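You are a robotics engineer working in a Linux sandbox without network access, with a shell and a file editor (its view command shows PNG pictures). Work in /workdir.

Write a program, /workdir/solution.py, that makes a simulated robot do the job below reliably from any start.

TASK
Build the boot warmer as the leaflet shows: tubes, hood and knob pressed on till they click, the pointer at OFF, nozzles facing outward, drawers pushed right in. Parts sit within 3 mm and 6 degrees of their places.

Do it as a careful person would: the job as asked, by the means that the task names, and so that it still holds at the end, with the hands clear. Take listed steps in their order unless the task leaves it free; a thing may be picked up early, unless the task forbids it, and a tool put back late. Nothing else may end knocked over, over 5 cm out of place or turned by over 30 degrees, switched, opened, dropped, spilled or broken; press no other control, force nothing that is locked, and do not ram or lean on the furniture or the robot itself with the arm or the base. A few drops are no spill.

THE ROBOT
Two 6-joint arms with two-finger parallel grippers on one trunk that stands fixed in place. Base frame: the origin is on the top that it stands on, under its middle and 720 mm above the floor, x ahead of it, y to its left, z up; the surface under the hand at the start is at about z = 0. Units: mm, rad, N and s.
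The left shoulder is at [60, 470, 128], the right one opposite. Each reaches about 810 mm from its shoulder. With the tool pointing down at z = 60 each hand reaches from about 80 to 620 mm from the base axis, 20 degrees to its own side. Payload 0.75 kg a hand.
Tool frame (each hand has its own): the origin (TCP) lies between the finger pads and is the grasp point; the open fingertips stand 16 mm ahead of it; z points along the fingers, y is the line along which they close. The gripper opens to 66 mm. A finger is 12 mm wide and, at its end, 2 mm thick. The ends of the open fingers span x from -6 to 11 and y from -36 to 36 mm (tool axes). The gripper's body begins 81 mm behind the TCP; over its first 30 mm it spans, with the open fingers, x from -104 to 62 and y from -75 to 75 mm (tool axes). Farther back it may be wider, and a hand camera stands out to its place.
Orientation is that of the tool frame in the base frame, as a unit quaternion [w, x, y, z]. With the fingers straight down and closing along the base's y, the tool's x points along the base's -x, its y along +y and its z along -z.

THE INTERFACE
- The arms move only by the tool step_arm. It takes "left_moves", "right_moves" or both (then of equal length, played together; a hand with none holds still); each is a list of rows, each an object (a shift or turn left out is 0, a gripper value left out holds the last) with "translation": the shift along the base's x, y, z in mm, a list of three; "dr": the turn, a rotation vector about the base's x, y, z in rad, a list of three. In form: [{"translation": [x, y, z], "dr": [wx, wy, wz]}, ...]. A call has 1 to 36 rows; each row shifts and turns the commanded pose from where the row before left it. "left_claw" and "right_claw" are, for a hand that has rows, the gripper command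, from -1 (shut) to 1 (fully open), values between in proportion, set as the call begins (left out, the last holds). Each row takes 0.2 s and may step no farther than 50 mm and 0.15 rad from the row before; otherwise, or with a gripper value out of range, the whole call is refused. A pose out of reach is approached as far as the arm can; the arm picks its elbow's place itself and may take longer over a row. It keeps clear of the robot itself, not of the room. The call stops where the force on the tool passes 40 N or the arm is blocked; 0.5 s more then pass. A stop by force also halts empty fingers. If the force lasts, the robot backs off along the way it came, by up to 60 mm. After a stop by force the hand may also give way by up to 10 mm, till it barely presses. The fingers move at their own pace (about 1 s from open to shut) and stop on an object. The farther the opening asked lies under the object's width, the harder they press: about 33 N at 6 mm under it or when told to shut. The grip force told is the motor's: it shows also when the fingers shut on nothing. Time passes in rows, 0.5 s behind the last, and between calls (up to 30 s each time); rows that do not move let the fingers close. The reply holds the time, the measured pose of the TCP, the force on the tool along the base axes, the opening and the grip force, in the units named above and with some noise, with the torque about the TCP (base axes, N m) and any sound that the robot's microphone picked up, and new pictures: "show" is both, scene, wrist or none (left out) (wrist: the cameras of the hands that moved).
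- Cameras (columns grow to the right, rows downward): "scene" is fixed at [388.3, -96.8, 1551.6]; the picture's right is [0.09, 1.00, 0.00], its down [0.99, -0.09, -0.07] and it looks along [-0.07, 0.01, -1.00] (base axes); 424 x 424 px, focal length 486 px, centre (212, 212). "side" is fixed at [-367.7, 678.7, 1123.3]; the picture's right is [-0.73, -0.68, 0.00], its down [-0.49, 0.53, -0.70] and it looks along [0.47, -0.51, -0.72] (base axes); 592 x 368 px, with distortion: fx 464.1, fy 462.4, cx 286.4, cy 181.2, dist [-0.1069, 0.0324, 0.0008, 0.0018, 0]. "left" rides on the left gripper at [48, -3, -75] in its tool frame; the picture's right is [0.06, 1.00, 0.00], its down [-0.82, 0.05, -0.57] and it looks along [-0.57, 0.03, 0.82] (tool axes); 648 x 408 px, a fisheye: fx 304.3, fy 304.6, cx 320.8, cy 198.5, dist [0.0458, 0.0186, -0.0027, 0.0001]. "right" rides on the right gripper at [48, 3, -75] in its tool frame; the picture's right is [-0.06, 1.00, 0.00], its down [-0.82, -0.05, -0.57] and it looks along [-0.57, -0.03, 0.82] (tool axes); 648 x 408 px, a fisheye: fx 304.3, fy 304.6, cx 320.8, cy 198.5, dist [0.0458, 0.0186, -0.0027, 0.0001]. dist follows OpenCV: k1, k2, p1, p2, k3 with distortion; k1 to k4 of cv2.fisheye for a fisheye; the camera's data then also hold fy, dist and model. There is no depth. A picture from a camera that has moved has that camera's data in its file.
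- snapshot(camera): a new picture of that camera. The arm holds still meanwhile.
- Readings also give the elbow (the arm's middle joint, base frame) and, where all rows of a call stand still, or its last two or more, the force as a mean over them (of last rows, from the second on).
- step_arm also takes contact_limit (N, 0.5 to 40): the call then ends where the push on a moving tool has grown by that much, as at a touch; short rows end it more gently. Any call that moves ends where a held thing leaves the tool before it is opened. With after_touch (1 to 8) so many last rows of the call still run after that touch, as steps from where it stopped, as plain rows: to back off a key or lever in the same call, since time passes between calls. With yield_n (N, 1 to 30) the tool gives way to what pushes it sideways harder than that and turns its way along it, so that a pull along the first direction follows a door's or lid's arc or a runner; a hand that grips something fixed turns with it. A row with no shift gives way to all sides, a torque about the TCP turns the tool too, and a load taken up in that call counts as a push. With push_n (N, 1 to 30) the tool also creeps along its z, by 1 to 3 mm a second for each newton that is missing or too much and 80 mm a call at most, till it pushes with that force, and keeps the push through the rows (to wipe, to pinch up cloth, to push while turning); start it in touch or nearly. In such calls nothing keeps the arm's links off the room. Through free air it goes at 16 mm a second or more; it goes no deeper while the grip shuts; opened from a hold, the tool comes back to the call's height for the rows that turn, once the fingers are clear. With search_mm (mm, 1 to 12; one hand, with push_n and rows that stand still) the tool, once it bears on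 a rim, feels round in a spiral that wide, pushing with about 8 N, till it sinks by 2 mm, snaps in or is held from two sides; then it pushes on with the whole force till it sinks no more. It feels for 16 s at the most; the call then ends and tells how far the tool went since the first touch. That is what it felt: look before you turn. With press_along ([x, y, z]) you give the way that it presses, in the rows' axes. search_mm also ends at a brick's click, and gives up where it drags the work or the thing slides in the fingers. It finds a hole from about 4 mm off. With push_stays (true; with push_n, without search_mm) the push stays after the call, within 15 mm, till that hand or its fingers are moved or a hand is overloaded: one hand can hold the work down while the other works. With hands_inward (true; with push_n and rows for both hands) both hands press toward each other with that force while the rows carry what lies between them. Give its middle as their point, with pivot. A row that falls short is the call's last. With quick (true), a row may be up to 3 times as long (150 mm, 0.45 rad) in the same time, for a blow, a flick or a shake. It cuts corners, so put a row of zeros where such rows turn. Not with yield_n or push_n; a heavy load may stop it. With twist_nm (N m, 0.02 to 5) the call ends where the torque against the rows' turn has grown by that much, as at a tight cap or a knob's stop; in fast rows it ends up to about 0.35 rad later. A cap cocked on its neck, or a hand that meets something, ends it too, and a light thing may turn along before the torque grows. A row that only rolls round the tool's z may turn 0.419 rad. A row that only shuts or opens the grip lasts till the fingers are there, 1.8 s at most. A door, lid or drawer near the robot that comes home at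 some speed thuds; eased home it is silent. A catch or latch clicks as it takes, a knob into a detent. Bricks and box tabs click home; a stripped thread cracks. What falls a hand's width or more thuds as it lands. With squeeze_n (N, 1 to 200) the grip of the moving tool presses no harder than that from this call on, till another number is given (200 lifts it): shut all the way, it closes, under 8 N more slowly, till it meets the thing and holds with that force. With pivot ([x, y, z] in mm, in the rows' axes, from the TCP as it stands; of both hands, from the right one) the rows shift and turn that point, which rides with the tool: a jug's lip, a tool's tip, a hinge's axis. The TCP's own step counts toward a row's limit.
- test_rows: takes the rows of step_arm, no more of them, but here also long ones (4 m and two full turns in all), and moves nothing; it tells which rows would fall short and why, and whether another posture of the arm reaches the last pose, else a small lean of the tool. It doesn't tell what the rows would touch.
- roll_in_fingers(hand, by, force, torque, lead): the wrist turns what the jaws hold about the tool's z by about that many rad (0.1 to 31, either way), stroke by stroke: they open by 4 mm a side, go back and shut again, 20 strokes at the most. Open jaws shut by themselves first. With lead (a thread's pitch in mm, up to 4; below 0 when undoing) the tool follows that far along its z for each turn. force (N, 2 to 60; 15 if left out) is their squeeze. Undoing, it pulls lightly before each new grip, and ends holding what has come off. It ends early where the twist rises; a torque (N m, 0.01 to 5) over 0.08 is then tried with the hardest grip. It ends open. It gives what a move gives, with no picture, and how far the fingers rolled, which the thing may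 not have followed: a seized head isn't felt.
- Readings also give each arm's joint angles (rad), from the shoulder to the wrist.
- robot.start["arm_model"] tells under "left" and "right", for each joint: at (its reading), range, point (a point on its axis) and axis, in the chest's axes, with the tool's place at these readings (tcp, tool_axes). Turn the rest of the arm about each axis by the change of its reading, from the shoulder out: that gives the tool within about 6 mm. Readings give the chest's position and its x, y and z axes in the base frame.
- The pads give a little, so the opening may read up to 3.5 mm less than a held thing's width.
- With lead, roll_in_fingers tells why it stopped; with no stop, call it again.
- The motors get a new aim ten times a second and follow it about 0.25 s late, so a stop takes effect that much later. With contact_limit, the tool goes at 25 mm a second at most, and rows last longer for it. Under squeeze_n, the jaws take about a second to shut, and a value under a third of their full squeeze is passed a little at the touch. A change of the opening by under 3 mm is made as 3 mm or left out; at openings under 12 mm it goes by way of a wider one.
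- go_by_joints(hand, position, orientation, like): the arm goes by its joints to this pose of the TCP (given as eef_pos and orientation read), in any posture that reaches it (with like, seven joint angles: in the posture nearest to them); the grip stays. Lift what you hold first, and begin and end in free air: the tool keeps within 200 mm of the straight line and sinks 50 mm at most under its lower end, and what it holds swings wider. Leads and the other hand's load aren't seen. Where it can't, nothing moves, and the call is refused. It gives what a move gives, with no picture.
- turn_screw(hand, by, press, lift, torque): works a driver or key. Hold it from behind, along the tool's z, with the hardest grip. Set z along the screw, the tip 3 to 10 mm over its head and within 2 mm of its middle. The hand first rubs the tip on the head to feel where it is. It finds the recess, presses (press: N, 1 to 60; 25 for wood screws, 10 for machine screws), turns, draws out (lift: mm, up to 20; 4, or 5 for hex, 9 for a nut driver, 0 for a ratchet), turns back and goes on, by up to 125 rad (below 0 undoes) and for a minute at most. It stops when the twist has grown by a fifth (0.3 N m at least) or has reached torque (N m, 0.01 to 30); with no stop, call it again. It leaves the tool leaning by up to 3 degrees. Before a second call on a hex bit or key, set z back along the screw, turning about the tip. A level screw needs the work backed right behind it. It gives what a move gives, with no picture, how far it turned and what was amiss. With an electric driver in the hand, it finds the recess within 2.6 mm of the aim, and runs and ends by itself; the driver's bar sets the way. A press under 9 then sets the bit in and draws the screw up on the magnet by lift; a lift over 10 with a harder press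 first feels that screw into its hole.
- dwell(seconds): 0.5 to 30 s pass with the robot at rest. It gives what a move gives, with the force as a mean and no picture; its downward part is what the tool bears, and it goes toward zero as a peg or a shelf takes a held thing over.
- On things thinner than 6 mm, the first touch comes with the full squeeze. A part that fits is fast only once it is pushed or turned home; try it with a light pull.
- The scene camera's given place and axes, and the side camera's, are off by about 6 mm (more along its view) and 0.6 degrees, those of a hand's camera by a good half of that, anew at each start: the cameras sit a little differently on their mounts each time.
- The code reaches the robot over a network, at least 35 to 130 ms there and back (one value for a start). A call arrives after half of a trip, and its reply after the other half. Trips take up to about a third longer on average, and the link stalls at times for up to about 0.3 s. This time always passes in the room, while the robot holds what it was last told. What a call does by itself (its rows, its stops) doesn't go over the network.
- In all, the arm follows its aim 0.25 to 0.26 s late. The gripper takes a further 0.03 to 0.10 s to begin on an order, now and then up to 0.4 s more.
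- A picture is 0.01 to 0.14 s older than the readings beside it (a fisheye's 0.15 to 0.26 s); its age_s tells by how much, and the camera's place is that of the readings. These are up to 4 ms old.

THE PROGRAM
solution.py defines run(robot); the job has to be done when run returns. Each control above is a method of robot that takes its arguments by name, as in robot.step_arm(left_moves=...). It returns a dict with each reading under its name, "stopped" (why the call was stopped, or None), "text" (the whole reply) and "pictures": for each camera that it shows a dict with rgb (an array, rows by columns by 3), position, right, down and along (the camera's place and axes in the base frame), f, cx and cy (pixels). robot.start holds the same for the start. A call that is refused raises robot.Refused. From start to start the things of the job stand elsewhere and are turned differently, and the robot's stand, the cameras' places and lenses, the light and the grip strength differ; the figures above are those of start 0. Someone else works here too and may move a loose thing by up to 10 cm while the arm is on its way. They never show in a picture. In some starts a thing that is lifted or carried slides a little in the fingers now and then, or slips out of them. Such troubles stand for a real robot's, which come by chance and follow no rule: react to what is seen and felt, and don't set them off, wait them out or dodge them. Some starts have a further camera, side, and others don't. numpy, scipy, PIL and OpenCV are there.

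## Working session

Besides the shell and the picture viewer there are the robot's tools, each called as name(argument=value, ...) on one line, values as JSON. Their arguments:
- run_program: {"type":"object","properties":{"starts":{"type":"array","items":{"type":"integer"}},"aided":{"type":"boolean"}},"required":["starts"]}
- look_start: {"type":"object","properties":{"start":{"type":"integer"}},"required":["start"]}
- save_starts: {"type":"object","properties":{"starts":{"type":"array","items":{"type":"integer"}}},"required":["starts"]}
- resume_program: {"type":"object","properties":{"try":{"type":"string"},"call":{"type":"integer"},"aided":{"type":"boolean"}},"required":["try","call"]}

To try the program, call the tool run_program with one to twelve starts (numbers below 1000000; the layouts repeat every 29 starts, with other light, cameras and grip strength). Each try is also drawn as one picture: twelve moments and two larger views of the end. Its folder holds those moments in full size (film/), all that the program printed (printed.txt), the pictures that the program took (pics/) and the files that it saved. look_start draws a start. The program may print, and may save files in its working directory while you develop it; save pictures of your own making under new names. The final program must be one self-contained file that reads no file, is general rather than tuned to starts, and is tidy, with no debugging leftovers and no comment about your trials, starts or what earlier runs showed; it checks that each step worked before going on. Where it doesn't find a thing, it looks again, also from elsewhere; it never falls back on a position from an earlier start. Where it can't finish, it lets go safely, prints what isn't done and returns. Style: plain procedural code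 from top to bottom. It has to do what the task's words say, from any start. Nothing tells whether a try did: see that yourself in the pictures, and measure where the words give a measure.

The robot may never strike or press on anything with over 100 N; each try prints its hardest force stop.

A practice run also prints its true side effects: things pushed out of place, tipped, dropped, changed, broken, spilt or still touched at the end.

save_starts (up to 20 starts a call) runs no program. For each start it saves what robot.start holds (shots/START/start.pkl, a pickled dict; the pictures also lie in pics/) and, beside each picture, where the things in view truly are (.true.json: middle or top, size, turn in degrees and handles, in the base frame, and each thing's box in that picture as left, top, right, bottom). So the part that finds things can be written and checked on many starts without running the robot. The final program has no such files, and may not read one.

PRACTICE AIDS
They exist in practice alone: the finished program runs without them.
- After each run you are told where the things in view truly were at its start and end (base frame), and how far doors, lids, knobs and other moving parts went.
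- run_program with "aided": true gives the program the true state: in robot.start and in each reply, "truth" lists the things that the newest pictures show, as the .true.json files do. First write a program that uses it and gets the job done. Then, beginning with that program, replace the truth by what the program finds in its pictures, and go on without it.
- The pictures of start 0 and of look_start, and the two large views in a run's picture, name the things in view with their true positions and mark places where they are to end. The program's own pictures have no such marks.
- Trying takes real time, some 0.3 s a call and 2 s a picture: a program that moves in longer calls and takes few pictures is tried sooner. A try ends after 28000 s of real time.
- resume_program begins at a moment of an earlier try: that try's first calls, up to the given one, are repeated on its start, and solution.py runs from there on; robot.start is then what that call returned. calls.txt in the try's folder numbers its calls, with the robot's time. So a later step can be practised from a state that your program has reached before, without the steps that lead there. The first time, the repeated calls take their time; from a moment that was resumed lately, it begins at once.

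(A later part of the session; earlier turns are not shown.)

```bash
cd /workdir; sed -n 268,345p src/65_find.py; cat src/40_things.py
```

```text
def spot_parts(work, kinds, views, corners, floor=0):
    """Adds the parts of these kinds that the views show between two corners of the bench, and are not known yet."""
    low, high = np.column_stack([corners, [floor, floor + 30]])
    for paint in dict.fromkeys(kind.paint for kind in kinds):
        alike = [kind for kind in kinds if kind.paint == paint]
        covers = [(part.kind.model, part.T) for part in work.parts] + [(BASE, work.base)] * (paint == "dark")
        votes, fits = gather_votes(paint, views, covers, low, high + np.ptp(alike[0].hull, axis=0).max() * Z), []
        for kind in alike:
            holders = holder_berths(work, kind) if kind in TUBES else []
            standing = [[place] for place in holders if is_between(corners, place.T[:3, 3])]
            for group in guesses(work, kind, votes, low, 4) + standing:
                best = max((measure(work, kind, guess.T, views, most=4) for guess in group), key=lambda found: found.met)
                if best.met > 0.28:
                    fits.append(measure(work, kind, best.T, views, rough=best.met < 0.55))
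        for found in sorted(fits, key=lambda found: (0.3 - found.met) * len(found.kind.points)):
            note("   spot", found.kind.name, "%.2f" % found.met, apply(found.T, found.kind.middle))  #D
            add_part(work, found)


def lacking(work):
    """Forgets the least clear parts of kinds of which too many were found; returns the kinds of which too few were."""
    for kind, count in KINDS:
        for part in sorted((part for part in work.parts if part.kind is kind), key=lambda part: (not part.seat, -part.met))[count:]:
            work.parts.remove(part)
    return [kind for kind, count in KINDS if sum(part.kind is kind for part in work.parts) < count]


def review(work, corners, count):
    """Looks anew between two corners of the bench: measures the parts there, forgets those that are gone and seeks the lacking."""
    arm = work.arms["left" if corners[:, 1].sum() > 0 else "right"]
    wary = not set(TUBES).isdisjoint(lacking(work))
    work.unseen_height = TALLEST if wary else -100
    try:
        views, doubtful = list(tour(work, arm, bench_spots(work, *corners), count, (250, 380) if wary else (210, 320))), []
    finally:
        work.unseen_height = -100
    if not views:
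        return lacking(work)
    sight_fixtures(work, views)
    for part in [part for part in work.parts if not part.seat]:
        if is_between(corners, apply(part.T, part.kind.middle)):
            found = measure(work, part.kind, part.T, views, part)
            note("   again", part.kind.name, "%.2f" % found.met, found.length, apply(found.T, found.kind.middle) - apply(part.T, part.kind.middle))  #D
            part.T, part.met = found.T, found.met
            if found.met < CLEAR_FIT:
                work.parts.remove(part)
                doubtful.append(found)
    spot_parts(work, lacking(work), views, corners + [[-40], [40]])
    if (corners[0] < [80, 130]).all() and (corners[1] > [-80, -130]).all():
        spot_parts(work, [kind for kind in lacking(work) if kind not in TUBES], views, [[-100, -150], [100, 150]], BASE_TOP - BOARD_TOP)
    for found in doubtful:
        add_part(work, found)
    return lacking(work)


def around(place, reach):
    return np.clip(place[:2] + [[-reach], [reach]], HALVES["right"][0], HALVES["left"][1])


def search_bench(work, kinds):
    """Reviews the halves of the bench in turn while parts of these kinds are lacking."""
    for corners in HALVES.values():
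        if set(kinds) & set(lacking(work)):
            review(work, corners, 12)


def take_stock(work):
    """Calibrates the arms and finds the parts."""
    for arm in work.arms.values():
        spot_parts(work, [kind for kind, _ in KINDS], calibrate(work, arm), HALVES[arm.hand])
    work.unseen_height = -100
    lacking(work)
    for part in [part for part in work.parts if part.met < CLEAR_FIT]:
        review(work, around(apply(part.T, part.kind.middle), 90), 5)
    search_bench(work, lacking(work))


# ---------------------------------------------------------------- the things

BOARD_TOP, BASE_TOP, WELL_TOP, HOLDER_TOP, SPIGOT = 9.0, 79.0, 83.0, 27.0, 16.0
SOCKETS = grid([43, -43], [95, -95])
SLOTS = [3.0, 41.0]
SPINDLE = np.array([-46.0, 0])
NOZZLE_HOLDERS = grid([78], [215, 295, -215, -295])
TUBE_HOLDERS = grid([105, 30], [385, -385])
SPINS = about(2, np.arange(24) * 15 * DEG)


def board_skins():
    skins = [block([-145, -420, 0], [145, 420, BOARD_TOP], "wood")]
    for places, outer, inner in ((NOZZLE_HOLDERS, 18.1, 13.15), (TUBE_HOLDERS, 18.8, 13.9)):
        profile = [(outer, BOARD_TOP), (outer, HOLDER_TOP), (inner, HOLDER_TOP), (inner, BOARD_TOP + 0.5)]
        skins += [lathe(profile, "wood", at, 16) for at in places]
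    return skins


def base_skins():
    return [loft([rectangle(80, 130, z, corner=15) for z in (BOARD_TOP, BASE_TOP - 0.4)], "dark"),
            lathe([(3, BASE_TOP), (3, 89)], "dark", SPINDLE, 8), block([-14, -25.5, BASE_TOP], [58, 25.5, WELL_TOP], "dark"),
            *[patch([circle(radius, BASE_TOP, at) for radius in (19.5, 14)], ["dark", "ring", "black"]) for at in SOCKETS]]


def tube_shape(length):
    profile = [(11.55, -SPIGOT), (13.15, -13.5), (13.15, 0), (18.8, 0), (18.8, 5), (15.5, 5), (15.5, length),
               (13.05, length), (13.05, length - 30)]
    return shape(lathe(profile, ["dark"] * 8 + ["black"] * 2))


def bend(t):
    """The pose and the radii of a section through a nozzle's bend, from t = 0 at the collar to t = 1 at the outlet."""
    knots = np.array([[0, 0, 13.4], [0, 0, 35.05], [20.4, 0, 43.5], [45.35, 0, 48.05]])
    radii = np.array([[15.77, 15.77, 0], [14.51, 13.85, 0], [14.84, 14.41, 0], [11.54, 11.95, 0]])
    blend = np.array([(1 - t) ** 3, 3 * t * (1 - t) ** 2, 3 * t * t * (1 - t), t ** 3])
    heading = np.array([(1 - t) ** 2, 2 * t * (1 - t), t * t]) @ np.diff(knots, axis=0)
    return frame(blend @ knots, heading, Y), blend @ radii


def nozzle_shape():
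    """A spigot and a collar along z, and a bend that opens toward x."""
    rings = [circle(*step) for step in [(10.8, -15.85), (12.65, -13), (12.65, 0), (16.35, 0), (16.35, 13.4)]]
    rings += [apply(T, circle(1, 0) * radii) for T, radii in map(bend, np.linspace(0, 1, 11))]
    rings.append(0.85 * rings[-1] + 0.15 * apply(bend(1)[0], 3 * Z))
    return shape(loft(rings, ["orange"] * len(rings) + ["black"]))


def drawer_shape():
    """A tray with its front plate and handle toward x."""
    tray = [rectangle(34.7 - wall, 28.7 - wall, z, (-13.35, 0)) for wall, z in [(0, 0.75), (0, 17.8), (3.2, 17.8), (3.2, 4.3)]]
    return shape(loft(tray, "blue"), block([21.35, -32.6, 0.1], [25.05, 32.6, 25.2], "blue"),
                 block([24.6, -6.65, 1.45], [48.7, 6.65, 24.9], "blue"))


def hood_shape():
    shell = [rectangle(28.6 - wall, 38.9 - wall, z) for wall, z in [(2.5, 28), (2.5, 0), (0, 0), (0, 31.1)]]
    vents = [patch([rectangle(19.8, 1.97, 31.15, (0, 7.87 * (k - 3.5)))], ["grey", "black"]) for k in range(8)]
    return shape(loft(shell, "grey"), *vents)


def knob_shape():
    """A fluted grip; the pointer lies along x."""
    flutes = circle(1, 0, n=32) * np.tile([[14.42], [14.8]], (16, 1))
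    return shape(loft([flutes, flutes + 14 * Z, 0.91 * flutes + 18 * Z], "red"),
                 patch([rectangle(6.72, 1.42, 18.2, (6.72, 0))], ["red", "white"]))


def cartridge_shape():
    faces = [frame([0, 10.05 * side, 23.75], side * Y, Z) for side in (1, -1)]
    return shape(loft([rectangle(21, 8, 0), rectangle(23, 10, 2), rectangle(23, 10, 44)], "white"),
                 *[patch([rectangle(18.5, 14.3, 0)], ["white", "black"], face) for face in faces])


def grips(point, across, width, leans, cost=0.0, turns=SPINS[:1], depth=9, firm=True):
    """Tool poses that pinch a point of a part depth behind the fingertips, from above it or leaning by so many degrees.

    A grip that is not firm will do to move the part, but not to fit it.
    """
    found = []
    for turn in turns:
        for lean in leans:
            for side in (1, -1):
                T = turn @ frame(point, rot(across * lean * DEG) @ -Z, side * across) @ pose([-3, 0, depth - 15])
                found.append(Record(T=T, width=width, firm=firm, cost=cost + (angle(T[:3, 2], -Z) / (90 * DEG)) ** 2))
    return found


def blindness(model, few, hold):
    """The cost of a grip in which the hand's camera cannot well tell where the part's foot is."""
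    view = Record(colour=np.zeros((408, 648)), lens=HAND_LENS, camera=HAND_CAMERA, covers=finger_covers(np.eye(4), hold.width))
    T, eye = invert(hold.T), HAND_CAMERA[:3, 3]
    line = outline(model, T, view, 8)
    rims = line.outer != line.inner
    points, pixels = apply(T, line.points[rims]), line.pixels[rims]
    planes = unit(np.cross(rays(HAND_LENS, pixels), rays(HAND_LENS, pixels + line.tangent[rims]))) @ HAND_CAMERA[:3, :3].T
    slopes, far = np.hstack([np.cross(points - PINCH, planes), planes]), norm(points - eye)
    weights = 0.27 * np.minimum(far / 80, 1) / (0.09 + (far / HAND_LENS["f"]) ** 2)
    doubt = invert(slopes.T * weights @ slopes + np.diag(1 / np.square([0.08, 0.1, 0.08, 3, 1, 3])))
    lever = np.hstack([np.cross(np.eye(3), T[:3, 3] - PINCH).T, np.eye(3)])
    x, _, z = T[:3, 3] - eye
    return (1.2 * ramp(np.sqrt(np.trace(lever @ doubt @ lever.T)), 0.8, 2.2) + 2 * ramp(np.arctan2(x, z), -0.12, 0.05)
            + 4 * ramp(norm(apply(T, few) - eye).min(), 50, 25))


def is_clear(skin, grip, width):
    """Whether the hand, a little open in this grip, keeps off the points of a part's skin."""
    return all(skin.query(apply(grip, group), distance_upper_bound=room)[0].min() > room
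               for group, room in ((hand_points(width + 5.5), 1.6), (BODY_POINTS, 12)))


def hold_table(holds):
    return Record(grips=np.array([hold.T for hold in holds]), widths=np.array([hold.width for hold in holds]),
                  firm=np.array([hold.firm for hold in holds]), costs=np.array([hold.cost for hold in holds]), rows=holds)


def make_kind(name, model, paint, alike, stands, lies, holds, slips=()):
    """Describes a kind of part.

    alike lists the turns that leave it the same, and slips the moves that leave it nearly so. stands are the directions
    that point up when it is put down safely, lies those that can point up otherwise, and holds the ways to grip it.
    """
    (points, faces), few = scatter(model, 3), scatter(model, 7)[0]
    corners, skin = model.quads.reshape(-1, 3), cKDTree(scatter(model, 1.5)[0])
    holds = [hold for hold in holds if is_clear(skin, hold.T, hold.width)]
    for hold in holds:
        blind = blindness(model, few, hold)
        hold.cost, hold.firm = hold.cost + blind, hold.firm and blind < 2.8
    return Record(name=name, model=model, paint=paint, alike=alike, slips=slips, stands=unit(np.array(stands)),
                  rests=unit(np.array([*stands, *lies])), points=points, normals=model.normals[faces], few=few, skin=skin,
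                  hull=corners[ConvexHull(corners).vertices], middle=(corners.min(0) + corners.max(0)) / 2, holds=hold_table(holds))


def tube_kind(name, length):
    holds = [hold for z in np.arange(length - 12, 25, -13)
             for hold in grips(z * Z, Y, 31, [0, 15, 30, 45, 55, 65, 75, 90], z / 200)]
    holds += [hold for z in np.arange(length - 15, 25, -20) for hold in grips(z * Z, Y, 31, [65, 78, 90], z / 200 + 0.8, depth=4.5)]
    return make_kind(name, tube_shape(length), "dark", SPINS, [X + 3.3 / length * Z], [Z], holds)


def nozzle_grips():
    holds = grips(np.array([2.0, 0, 24]), Y, 29.5, [-30, -15, 0, 15, 30])
    for depth, extra in ((9, 0), (4.5, 0.8)):
        holds += grips(10.5 * Z, Y, 32.7, [30, 45, 60, 75, 90, 105], 0.3 + extra, SPINS, depth)
        for t, cost in ((0.2, 0.2), (0.45, 0.4), (0.7, 2.0)):
            T, radii = bend(t)
            holds += grips(np.zeros(3), Y, radii.sum(), [30, 45, 60, 75, 90, 110, 130], cost + extra, T @ SPINS[::2], depth)
    return holds


def hood_grips():
    """Across the hood's width and, for a hood that lies on its long side, across its height at a wall."""
    holds = [hold for y, cost in ((0, 0), (14, 0.5), (-14, 0.5), (29, 2.5), (-29, 2.5))
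             for hold in grips(np.array([0, y, 20.0]), X, 57.2, EVERY_WAY, cost, firm=cost < 1)]
    for y, leans in ((0, [0]), (36, [-38, -45, -52]), (-36, [38, 45, 52])):
        holds += grips(np.array([-15.5, y, 26.5]), X, 31.1, leans, 1, [about(1, np.pi / 2)], 7, False)
    return holds


def drawer_grips():
    """By the handle or, only to move it, across the tray."""
    holds = grips(np.array([38.0, 0, 14]), Y, 13.3, EVERY_WAY)
    for x in (-34, -14, 4):
        holds += grips(np.array([x, 0, 12.0]), Y, 57.4, [*range(-45, 46, 15), -142, -128, 128, 142, 180], 2.5, depth=7, firm=False)
    return holds


def knob_grips():
    """From above or, only to move it, from the side or from below."""
    return (grips(12.5 * Z, Y, 29.5, [0, 15, 30], 0, SPINS) + grips(12.5 * Z, Y, 29.5, [0, 15, 30, 38, 45], 0.3, SPINS, 6)
            + grips(9 * Z, Y, 29.5, [52, 90, 128, 142, 170], 1, SPINS[::2], 5, False))


def cartridge_grips():
    """At its top either way or, for one that lies flat, across its width."""
    holds = grips(36 * Z, Y, 20, EVERY_WAY) + grips(36 * Z, X, 46, EVERY_WAY, 0.3)
    for z in (37, 23, 10):
        for side in (1, -1):
            holds += grips([0, -4 * side, z], X, 46, side * np.r_[15:121:15, 38, 52], 0.4 + (37 - z) / 30)
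    return holds


def seat(kind, place, yaw, out, price=0.0):
    """A part's place on the base, which it leaves by the shift out; of two seats, the one with the lower price comes first."""
    return Record(kind=kind, T=pose(place, yaw * DEG * Z), out=out, price=price, clicks=kind in (HOOD, KNOB, *TUBES),
                  part=None, fast=False, misfit=0, mended=0)


def leaflet_steps():
    """The seats that each step of the leaflet fills."""
    return [[seat(DRAWER, [0, 108.65 * side, 17.2], 90 * side, 69.5 * side * Y) for side in (1, -1)],
            [seat(CARTRIDGE, [x, 0, 59], 90, 24 * Z) for x in SLOTS],
            [seat(HOOD, [22, 0, BASE_TOP], 90, 24 * Z)],
            [seat(KNOB, [*SPINDLE, 79.5], 90, 10 * Z)],
            [seat(LONG_TUBE, [*at, BASE_TOP], 0, SPIGOT * Z) for at in SOCKETS[:2]],
            [seat(SHORT_TUBE, [*at, BASE_TOP], 0, SPIGOT * Z) for at in SOCKETS[2:]],
            [seat(NOZZLE, [x, y, BASE_TOP + (140.7 if x > 0 else 80.7)], 90 * np.sign(y), SPIGOT * Z, 0.4 * (x > 0)) for x, y in SOCKETS]]


BOARD, BASE, FIXTURE = shape(*board_skins()), shape(*base_skins()), shape(*board_skins(), *base_skins())
FIXTURE_POINTS = scatter(FIXTURE, 12)[0]
EVERY_WAY = np.r_[np.arange(-165, 181, 15), np.outer([1, -1], [38, 52, 128, 142]).ravel()]
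LONG_TUBE, SHORT_TUBE = TUBES = tube_kind("long tube", 140), tube_kind("short tube", 80)
NOZZLE = make_kind("nozzle", nozzle_shape(), "orange", SPINS[:1],
                   [[x, y * side, z] for x, y, z in ((-0.1, 1, 0), (0.6, 0.68, -0.41)) for side in (1, -1)], [Z, 0.5 * Z - 0.87 * X],
                   nozzle_grips(), [pose(48 * X, turn * Y) @ pose(-48 * X) for turn in (0.15, -0.15)])
DRAWER = make_kind("drawer", drawer_shape(), "blue", SPINS[:1], [Z], [-Z, X], drawer_grips())
HOOD = make_kind("hood", hood_shape(), "grey", SPINS[::12], [Z, Y], [-Z, X], hood_grips(), [pose(7.87 * Y), pose(-7.87 * Y)])
KNOB = make_kind("knob", knob_shape(), "red", SPINS[:1], [Z], [-Z, X], knob_grips())
CARTRIDGE = make_kind("cartridge", cartridge_shape(), "white", SPINS[::12], [Z, Y], [X, -Z], cartridge_grips(),
                      [pose(z * Z, np.pi * Y) for z in (44, 47.5)])
KINDS = [(NOZZLE, 4), (DRAWER, 2), (KNOB, 1), (LONG_TUBE, 2), (SHORT_TUBE, 2), (HOOD, 1), (CARTRIDGE, 2)]
```

```bash
cd /workdir; cat src/60_calibrate.py; cat src/30_vision.py
```

```text
# ---------------------------------------------------------------- looking

def park(work, arm):
    rest = rest_posture(arm, np.clip(arm.q[5], -1.5, 1.5))
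    if np.abs(arm.q - rest)[:3].max() > 0.15:
        travel(work, arm, rest)


def pose_view(arm, view):
    """Works out from the joints' readings where the camera and the fingers were when the picture was taken."""
    view.tool = tool_pose(arm, view.q)
    view.camera = view.tool @ arm.mount
    view.covers = finger_covers(view.tool, view.opening)
    return view


def look(arm, reply):
    view = make_view(reply["pictures"][arm.hand], None, arm.casts)
    view.q, view.opening = arm.q, arm.opening
    return pose_view(arm, view)


def viewpoints(work, arm, spots, count, distances):
    """Postures from which the hand's camera sees the spots from many sides, in the order in which to visit them."""
    dice, n = work.dice, 2500
    tilts = about(2, dice.uniform(-np.pi, np.pi, n)) @ about(1, np.pi - dice.uniform(0, 0.95, n))
    cameras = tilts @ about(2, dice.uniform(-np.pi, np.pi, n)) @ about(0, -0.2)
    cameras[:, :3, 3] = spots[dice.integers(len(spots), size=n)] - tilts[:, :3, 2] * dice.uniform(*distances, (n, 1))
    tools = cameras @ invert(arm.mount)
    qs = solve(arm, tools)
    qs = qs[(strain(qs) < 0.4) & (tools[:, 2, 2] < -0.45) & (tools[:, 2, 3] > max(work.unseen_height, 80) + 30)][:250]
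    fixed, loose, _ = gaps(work, arm, qs, arm.opening, part_cloud(work))
    qs = qs[np.minimum(fixed, loose.min(1)) > 25]
    cameras = tool_pose(arm, qs) @ arm.mount
    lines = spots - cameras[:, None, :3, 3]
    column, row = np.moveaxis(project(arm.lens, lines @ cameras[:, :3, :3]) - [arm.lens["cx"], arm.lens["cy"]], -1, 0)
    seen = (np.abs(column) < 270) & (row > -170) & (row < np.where(np.abs(column) < 70, 100, 20))
    worth = seen * ramp(norm(lines), 1.5 * distances[1], 0.8 * distances[1])
    lines, chosen, fresh = unit(lines), [], np.ones(len(qs))
    for _ in range(min(count, len(qs))):
        best = (worth.sum(1) * (0.4 + fresh) * (fresh > 0)).argmax()
        worth *= 1 - seen[best] * (0.45 + 0.5 * ramp(norm(lines - lines[best]), 0.7, 0.15))
        fresh = np.minimum(fresh, norm(qs - qs[best]) / 2)
        chosen.append(qs[best])
    ordered = [arm.q]
    while chosen:
        ordered.append(chosen.pop(norm(np.array(chosen) - ordered[-1]).argmin()))
    return ordered[1:]


def tour(work, arm, spots, count, distances=(250, 380)):
    """Takes pictures of the spots from up to count places, and yields them one by one."""
    park(work, work.arms[OTHER[arm.hand]])
    for q in viewpoints(work, arm, spots, count, distances):
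        try:
            yield look(arm, travel(work, arm, q, picture=True))
        except NoWay:
            continue
        except Trouble:
            ease(work, arm)


# ---------------------------------------------------------------- finding the board and calibrating the arms

def landmarks(with_board):
    """Pairs of points on the base and maybe the board; the first of each pair looks bluer and brighter than the second."""
    def rim(half_x, half_y, z, n):
        corners = rectangle(half_x, half_y, z)
        return np.concatenate([np.linspace(a, b, n + 2)[1:-1] for a, b in zip(corners, np.roll(corners, 1, 0))])

    pairs = [[circle(radius, BASE_TOP, at, 8) for radius in (16.7, other)] for at in SOCKETS for other in (9, 24)]
    pairs += [[rim(80 + side, 130 + side, BASE_TOP, 6) for side in (width, -width)] for width in (4, 11)]
    pairs += [[rim(145 + side, 420 + side, BOARD_TOP, 8) for side in (width, -width)] for width in (5, 14) if with_board]
    return np.concatenate(pairs, 1)


def match_landmarks(view, pivot, turns, shifts, with_board=True):
    """Tries the board turned about pivot and shifted along its axes; gives the pose that matches best, and how well."""
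    image = np.log(cv2.GaussianBlur(view.colour[..., 2], (0, 0), 1.2) + 0.05)
    points, best = apply(invert(pivot), landmarks(with_board).reshape(-1, 3)).astype(np.float32), np.eye(4)
    for scale in (1, 0.35, 0.15):
        axes = [np.arange(-reach, reach + 1e-6, step) * scale for reach, step in (*turns, *shifts)]
        tries = grid(*[axis if scale == 1 else axis[np.sort(np.argsort(np.abs(axis))[:7])] for axis in axes])
        moves = about(0, tries[:, 0]) @ about(1, tries[:, 1]) @ about(2, tries[:, 2])
        moves[:, :3, 3] = tries[:, 3:]
        moves, scores = best @ moves, []
        for some in np.array_split((invert(view.camera) @ pivot @ moves).astype(np.float32), len(moves) // 500 + 1):
            bright, dim = np.split(sample(image, project(view.lens, apply(some, points))), 2, 1)
            scores.append(np.clip(bright - dim, -0.15, 0.4).mean(1))
        best = moves[np.concatenate(scores).argmax()]
    return pivot @ best @ invert(pivot), np.concatenate(scores).max()


def find_board(robot):
    """The board's pose in the robot's frame, roughly, from the fixed cameras."""
    for camera in ("scene", "side" if "side" in robot.start["pictures"] else "scene", "scene"):
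        picture = robot.snapshot(camera=camera)["pictures"][camera]
        view = make_view(picture, invert(pose(350 * X)) @ given_camera(picture), [])
        T, match = match_landmarks(view, np.eye(4), [(0, 1), (0, 1), (0.45, 0.03)], [(200, 8), (240, 8), (0, 1)])
        if match > 0.14:
            return pose(350 * X) @ T
    raise Trouble("the work board is not to be seen")


def sight_fixture(view, roughly):
    """Measures from the board and the base where the camera was; roughly tells that it is known only to some degrees."""
    T = np.eye(4)
    if roughly:
        T = match_landmarks(view, view.camera, [(0.21, 0.015), (0.21, 0.015), (0.16, 0.04)], [(0, 1), (0, 1), (30, 15)])[0]
    found = fit(FIXTURE, T, [view], [0.03] * 3 + [20] * 3, (8, 6, 4, 2.5, 1.5), pivot=view.camera, spacing=5)
    doubt = 9 * invert(found.firmness + 1e-6 * np.eye(6)) + np.diag(np.square([0.002] * 3 + [0.5] * 3))
    return Record(q=view.q, camera=invert(found.T) @ view.camera, met=found.met, weight=np.linalg.cholesky(invert(doubt)).T)


def adjust(arm, sightings):
    """Finds the joints' offsets, the camera's seat and the arm's stand that explain the sightings best."""
    spread = np.r_[[0.02] * 3, [0.06] * 3, [0.007] * 3, [3] * 3, 0.01, 0.01, 0.025, 25, 25, 10]
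    qs = np.array([sighting.q for sighting in sightings])

    def misses(x):
        x = x * spread
        arm.offsets, arm.mount, arm.stand = x[:6], arm.given_mount @ twist(x[6:12]), arm.given_stand @ twist(x[12:])
        cameras = invert(tool_pose(arm, qs) @ arm.mount)
        return np.array([s.weight @ untwist(camera @ s.camera) for s, camera in zip(sightings, cameras)])

    x, trust = np.zeros(18), np.ones(len(sightings))
    for scale in (100, 30, 10, 5, 4, 3, 3):
        miss = misses(x)
        slopes = np.array([((misses(x + 0.01 * d) - miss) * trust[:, None]).ravel() for d in np.eye(18)]) * 100
        x -= np.linalg.solve(slopes @ slopes.T + np.eye(18), slopes @ (miss * trust[:, None]).ravel() + x)
        trust = 1 / np.sqrt(1 + (norm(misses(x)) / scale) ** 2)
    return norm(misses(x))


def bench_spots(work, low, high):
    """Points of a grid on the free part of the bench."""
    spots = grid(np.arange(low[0], high[0], 30), np.arange(low[1], high[1], 30), [20.0])
    return spots[(room_gap(work, spots) > 0) & (np.abs(spots[:, 1]) < BENCH_END) & (support_gap(work, spots) > -10)]


def calibrate(work, arm):
    """Looks at the base and then all over the arm's half of the bench; returns the pictures."""
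    sightings, views = [], []
    for _ in range(3):
        for view in tour(work, arm, grid([-60, 0, 60], [-110, 0, 110], [BASE_TOP]), 6, (230, 330)):
            sighting = max(sight_fixture(view, True), sight_fixture(view, False), key=lambda sighting: sighting.met)
            views.append(view)
            if sighting.met > 0.4:
                sightings.append(sighting)
                misses = adjust(arm, sightings)
        if len(sightings) >= 4 and (misses < 6).sum() >= 4:
            break
    else:
        raise Trouble(f"the {arm.hand} arm could not be calibrated")
    for view in tour(work, arm, bench_spots(work, *HALVES[arm.hand]), 10):
        sighting = sight_fixture(view, False)
        views.append(view)
        if sighting.met > 0.4:
            sightings.append(sighting)
            adjust(arm, sightings)
    return [pose_view(arm, view) for view in views]


def set_up(work):
    """Parks the arms and finds where they stand, seen from the board."""
    robot = work.robot
    for hand in SIDE:
        picture, casts = robot.start["pictures"][hand], []
        mount = invert(read_tool(robot.start, hand)) @ given_camera(picture)
        work.arms[hand] = Record(hand=hand, offsets=np.zeros(6), mount=mount, given_mount=mount, stand=shoulder_of(hand),
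                                 lead=np.zeros(6), held=None, casts=casts, lens=make_view(picture, None, casts).lens)
    take_readings(work, robot.start)
    for arm in work.arms.values():
        rest = rest_posture(arm, 0)
        steer(work, arm, [np.r_[arm.q[0], rest[1:]], rest], opening=66)
    to_board = invert(find_board(robot))
    work.mast = to_board[:3, 3]
    for arm in work.arms.values():
        arm.stand = arm.given_stand = to_board @ shoulder_of(arm.hand)


# ---------------------------------------------------------------- pictures

BRIGHTNESS = {"black": 0, "dark": 1, "orange": 2, "red": 2, "blue": 2, "ring": 3, "wood": 3, "grey": 4, "white": 5}


def project(lens, points):
    """Pixels of points that are given in the camera's frame."""
    out = np.hypot(points[..., 0], points[..., 1]) + 1e-9
    if lens.get("model") == "fisheye":
        a, k = np.arctan2(out, points[..., 2]), [float(k) for k in lens["dist"]]
        b = a * a
        scale = a * (1 + b * (k[0] + b * (k[1] + b * (k[2] + b * k[3])))) / out
    else:
        scale = 1 / np.maximum(points[..., 2], 1e-3)
    return np.stack([lens["cx"] + lens["f"] * scale * points[..., 0],
                     lens["cy"] + lens.get("fy", lens["f"]) * scale * points[..., 1]], -1)


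def rays(lens, pixels):
    """Directions, in a hand camera's frame, in which it sees these pixels."""
    x, y = (pixels[..., 0] - lens["cx"]) / lens["f"], (pixels[..., 1] - lens["cy"]) / lens["fy"]
    out, a = np.hypot(x, y) + 1e-12, np.linspace(0, 1.6, 800)
    a = np.interp(out, a * np.polyval([*lens["dist"][::-1], 1], a * a), a)
    return np.stack([np.sin(a) * x / out, np.sin(a) * y / out, np.cos(a)], -1)


def sample(image, pixels):
    flat = pixels.reshape(-1, 2).astype(np.float32)
    padded = np.vstack([flat, np.zeros((1000 - len(flat) % 1000, 2), np.float32)]).reshape(-1, 1000, 2)
    values = cv2.remap(image, padded, None, cv2.INTER_LINEAR, borderMode=cv2.BORDER_REPLICATE)
    return values.reshape(-1, *image.shape[2:])[:len(flat)].reshape(pixels.shape[:-1] + image.shape[2:])


def ramp(value, low, high):
    return np.clip((value - low) / (high - low), 0, 1)


def given_camera(picture):
    return frame(picture["position"], np.array(picture["along"]), np.array(picture["down"]))


def in_picture(view, pixels, margin=3):
    rows, columns = view.colour.shape[:2]
    x, y = pixels[..., 0], pixels[..., 1]
    inside = (x > margin) & (y > margin) & (x < columns - 1 - margin) & (y < rows - 1 - margin)
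    return inside & (np.hypot(x - view.lens["cx"], y - view.lens["cy"]) < 350)


def colour_cast(colours):
    """The tint of a picture's pale surfaces; they are known by having about the tint of the dark fingers."""
    light = colours.mean(1)
    tints, dark = colours / light[:, None], np.abs(light - np.percentile(light, 20)) < 8
    rough = np.median(tints[dark], 0) ** 0.8
    plain = (np.ptp(np.log(tints / rough), axis=1) < 0.18) & (colours.max(1) < 250) & (light > 0.7 * np.percentile(light, 90))
    return np.median(tints[plain], 0) if plain.sum() > 200 else rough


def make_view(picture, camera, casts):
    """A picture scaled to its white, with its lens and the camera's pose; casts gathers the colour casts of that camera."""
    rgb = picture["rgb"].astype(np.float32)
    few = rgb[::4, ::4].reshape(-1, 3) + 1
    casts.append(colour_cast(few))
    colour = (rgb / np.median(casts[:25], 0) / np.clip(np.percentile(few.max(1), 90), 110, 235)).astype(np.float32)
    lens = {key: picture[key] for key in ("f", "fy", "cx", "cy", "dist", "model") if key in picture}
    return Record(colour=colour, lens=lens, camera=camera, covers=[])


def paint_match(paint, colours):
    """How well colours match a paint, from 0 to 1."""
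    red, green, blue = np.moveaxis(colours, -1, 0) + 0.02
    top, low = np.maximum(np.maximum(red, green), blue), np.minimum(np.minimum(red, green), blue)
    if paint in ("orange", "red"):
        warm = ramp(green / red, 0.72, 0.6) * ramp(blue / red, 0.62, 0.5) * ramp(red, 0.12, 0.2)
        return warm * ramp((green - blue) / (np.abs(red - blue) + 1e-3), *((0.08, 0.16) if paint == "orange" else (0.18, 0.1)))
    if paint == "blue":
        return ramp(blue - 1.2 * red, 0.02, 0.09)
    if paint == "wood":
        return ramp(blue / red, 0.9, 0.82) * ramp(green / red, 0.62, 0.72) * ramp(top, 0.15, 0.25)
    if paint == "grey":
        return ramp(top, 0.2, 0.35) * ramp(low / top, 0.68, 0.8)
    if paint == "white":
        return ramp(top, 0.3, 0.45) * ramp(low / top, 0.62, 0.76)
    return ramp(0.8 * top - low, 0.08, 0) * ramp(top, *{"dark": (0.56, 0.4), "black": (0.7, 0.45), "ring": (0.15, 0.25)}[paint])


def outline(model, T, view, spacing, covers=()):
    """Points along the edges of a shape at pose T that show in the view, spacing pixels apart."""
    to_camera = invert(view.camera) @ T
    eye = invert(to_camera)[:3, 3]
    front = (((eye - model.middles) * model.normals).sum(1) > 0)[model.sides]
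    rim = front[:, 0] != front[:, 1]
    edges = np.flatnonzero(rim | (model.sharp | model.printed) & front[:, 0])
    a, b = unit(model.ends[edges, 0] - eye), unit(model.ends[edges, 1] - eye)
    run = np.r_[0, np.cumsum(norm(a - b))] * view.lens["f"]
    at = np.interp(np.arange(spacing / 2, run[-1], spacing), run, np.arange(len(run)))
    edges, share = edges[np.minimum(at.astype(int), len(edges) - 1)], at % 1
    along = model.ends[edges, 1] - model.ends[edges, 0]
    points = model.ends[edges, 0] + share[:, None] * along
    rim, sides = rim[edges], model.sides[edges]
    inner, outer = np.where(front[edges, :1], sides, sides[:, ::-1]).T
    away = np.where(rim[:, None], model.normals[inner] + model.normals[outer], points - model.middles[inner])
    along = unit(np.where((rim & ~model.sharp[edges])[:, None], np.cross(away, points - eye), along))
    across = unit(np.cross(along, points - eye))
    across *= np.sign((across * away).sum(1))[:, None]
    pixels = project(view.lens, apply(to_camera, points))
    tangent = unit(project(view.lens, apply(to_camera, points + 0.1 * along)) - pixels)
    normal = tangent[:, ::-1] * [1, -1]
    normal *= np.sign(((project(view.lens, apply(to_camera, points + 0.1 * across)) - pixels) * normal).sum(1))[:, None]
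    shown = in_picture(view, pixels) & (apply(to_camera, points)[:, 2] > 10)
    facing = (model.normals[np.array([inner, outer])] * unit(eye - points)).sum(-1)
    shown &= rim | np.where(model.sharp[edges], facing[0] > 0.05, facing.max(0) > 0.25)
    beside = across * (norm(points - eye) / view.lens["f"])[:, None]
    shown[shown] = ~hidden(model, eye, (points + 0.3 * beside * rim[:, None])[shown], 1.5)
    for cover, place in [*view.covers, *covers]:
        to_cover = invert(place) @ T
        probes = apply(to_cover, np.vstack([(points + 3 * beside)[shown], (points - 3 * beside)[shown]]))
        shown[shown] = ~hidden(cover, apply(to_cover, eye), probes, 2.5).reshape(2, -1).any(0)
    found = dict(points=points, pixels=pixels, normal=normal, tangent=tangent, inner=model.paints[inner],
                 outer=np.where(rim & (model.paints[outer] != "black"), "", model.paints[outer]))
    return Record(**{key: value[shown] for key, value in found.items()})


def find_edges(view, line, reach):
    """For each outline point: how far out along its normal the matching edge lies, and how clear that edge is."""
    steps = np.arange(-reach - 2.5, reach + 2.6, 0.5)
    pixels = line.pixels[:, None] + steps[:, None] * line.normal[:, None]
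    colour = sum(sample(view.colour, pixels + side * line.tangent[:, None]) for side in (-1, 0, 1)) / 3
    soft, colour = cv2.blur(colour, (3, 1)), colour ** 1.5
    change = colour[:, 6:-2] - colour[:, 2:-6] + 2 * (colour[:, 5:-3] - colour[:, 3:-5])
    strength = norm(change) / 3.5
    level = np.maximum(colour[:, 8:], colour[:, :-8]).max(2) + 0.08
    score = strength / (strength + 0.12 * level)
    for inner, outer in set(zip(line.inner, line.outer)):
        rows = (line.inner == inner) & (line.outer == outer)
        match = paint_match(inner, soft[rows])
        score[rows] *= 0.15 + 0.85 * match[:, :-8]
        if not outer:
            score[rows] *= 1 - (0.2 if inner in ("white", "grey", "wood") else 0.5) * match[:, 8:]
            if inner == "dark":
                score[rows] *= np.where(change[rows].sum(2) > 0, 1, 0.3)
        elif outer == inner:
            score[rows] *= 0.7 * match[:, 8:]
        else:
            score[rows] *= change[rows].sum(2) * (BRIGHTNESS[outer] - BRIGHTNESS[inner]) > 0
    steps = steps[5:-5]
    low, middle, high = strength[:, :-2], strength[:, 1:-1], strength[:, 2:]
    score = score[:, 1:-1] * (middle >= low) * (middle > high) * in_picture(view, pixels[:, 5:-5], 1)
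    best = np.arange(len(score)), (score * np.exp(-0.4 * (steps / reach) ** 2)).argmax(1)
    fine = 0.25 * (low[best] - high[best]) / np.minimum(low[best] - 2 * middle[best] + high[best], -1e-9)
    return steps[best[1]] + np.clip(fine, -0.25, 0.25), ramp(score[best], 0.1, 0.5)


def fit(model, T, views, spread, reaches=(6, 4, 2.5, 1.5), pivot=None, covers=(), spacing=3):
    """Moves a shape from pose T onto the edges in the views.

    spread tells how far it may turn about and shift along the axes of pivot, which is T unless given.
    The result holds the pose, the share of the edges that were met, how firmly they hold the pose, and the gain:
    the length of edges met beyond chance, by which poses can be compared.
    """
    pivot = T if pivot is None else pivot
    local, moved, prior = invert(pivot) @ T, np.zeros(6), np.diag(1 / np.square(spread))
    firmness, quality, rims = np.zeros((6, 6)), np.zeros(0), np.zeros(0, bool)
    for reach in reaches:
        rows = []
        for view in views:
            line = outline(model, pivot @ twist(moved) @ local, view, spacing, covers)
            if not len(line.points):
                continue
            offset, clear = find_edges(view, line, reach)
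            edge = line.pixels + offset[:, None] * line.normal
            camera = invert(pivot) @ view.camera
            ray = rays(view.lens, edge)
            plane = unit(np.cross(ray, rays(view.lens, edge + line.tangent))) @ camera[:3, :3].T
            plane *= view.lens["f"] / norm(apply(twist(moved) @ local, line.points) - camera[:3, 3])[:, None]
            rows.append((apply(local, line.points), plane, plane @ camera[:3, 3], clear, line.outer != line.inner))
        if not rows:
            break
        points, planes, heights, weights, rims = map(np.concatenate, zip(*rows))
        for scale in np.array([0.7, 0.4, 0.25, 0.2]) * reach + 0.2:
            turned = points @ rot(moved[:3]).T
            miss = ((turned + moved[3:]) * planes).sum(1) - heights
            slopes = np.hstack([np.cross(turned, planes), planes])
            weighted = slopes.T * (weights / (1 + (miss / scale) ** 2) ** 2 * spacing / 3)
            firmness = weighted @ slopes
            step = -np.linalg.solve(firmness + prior, weighted @ miss + prior @ moved)
            moved = np.r_[rotvec(rot(step[:3]) @ rot(moved[:3])), moved[3:] + step[3:]]
        quality = weights * np.exp(-1.75 * (miss / reach) ** 2)
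    return Record(T=pivot @ twist(moved) @ local, met=quality[rims].sum() / max(rims.sum(), 1), length=rims.sum() * spacing,
                  gain=(quality - np.where(rims, 0.25, 0.12)).sum() * spacing, firmness=firmness, moved=moved)
```

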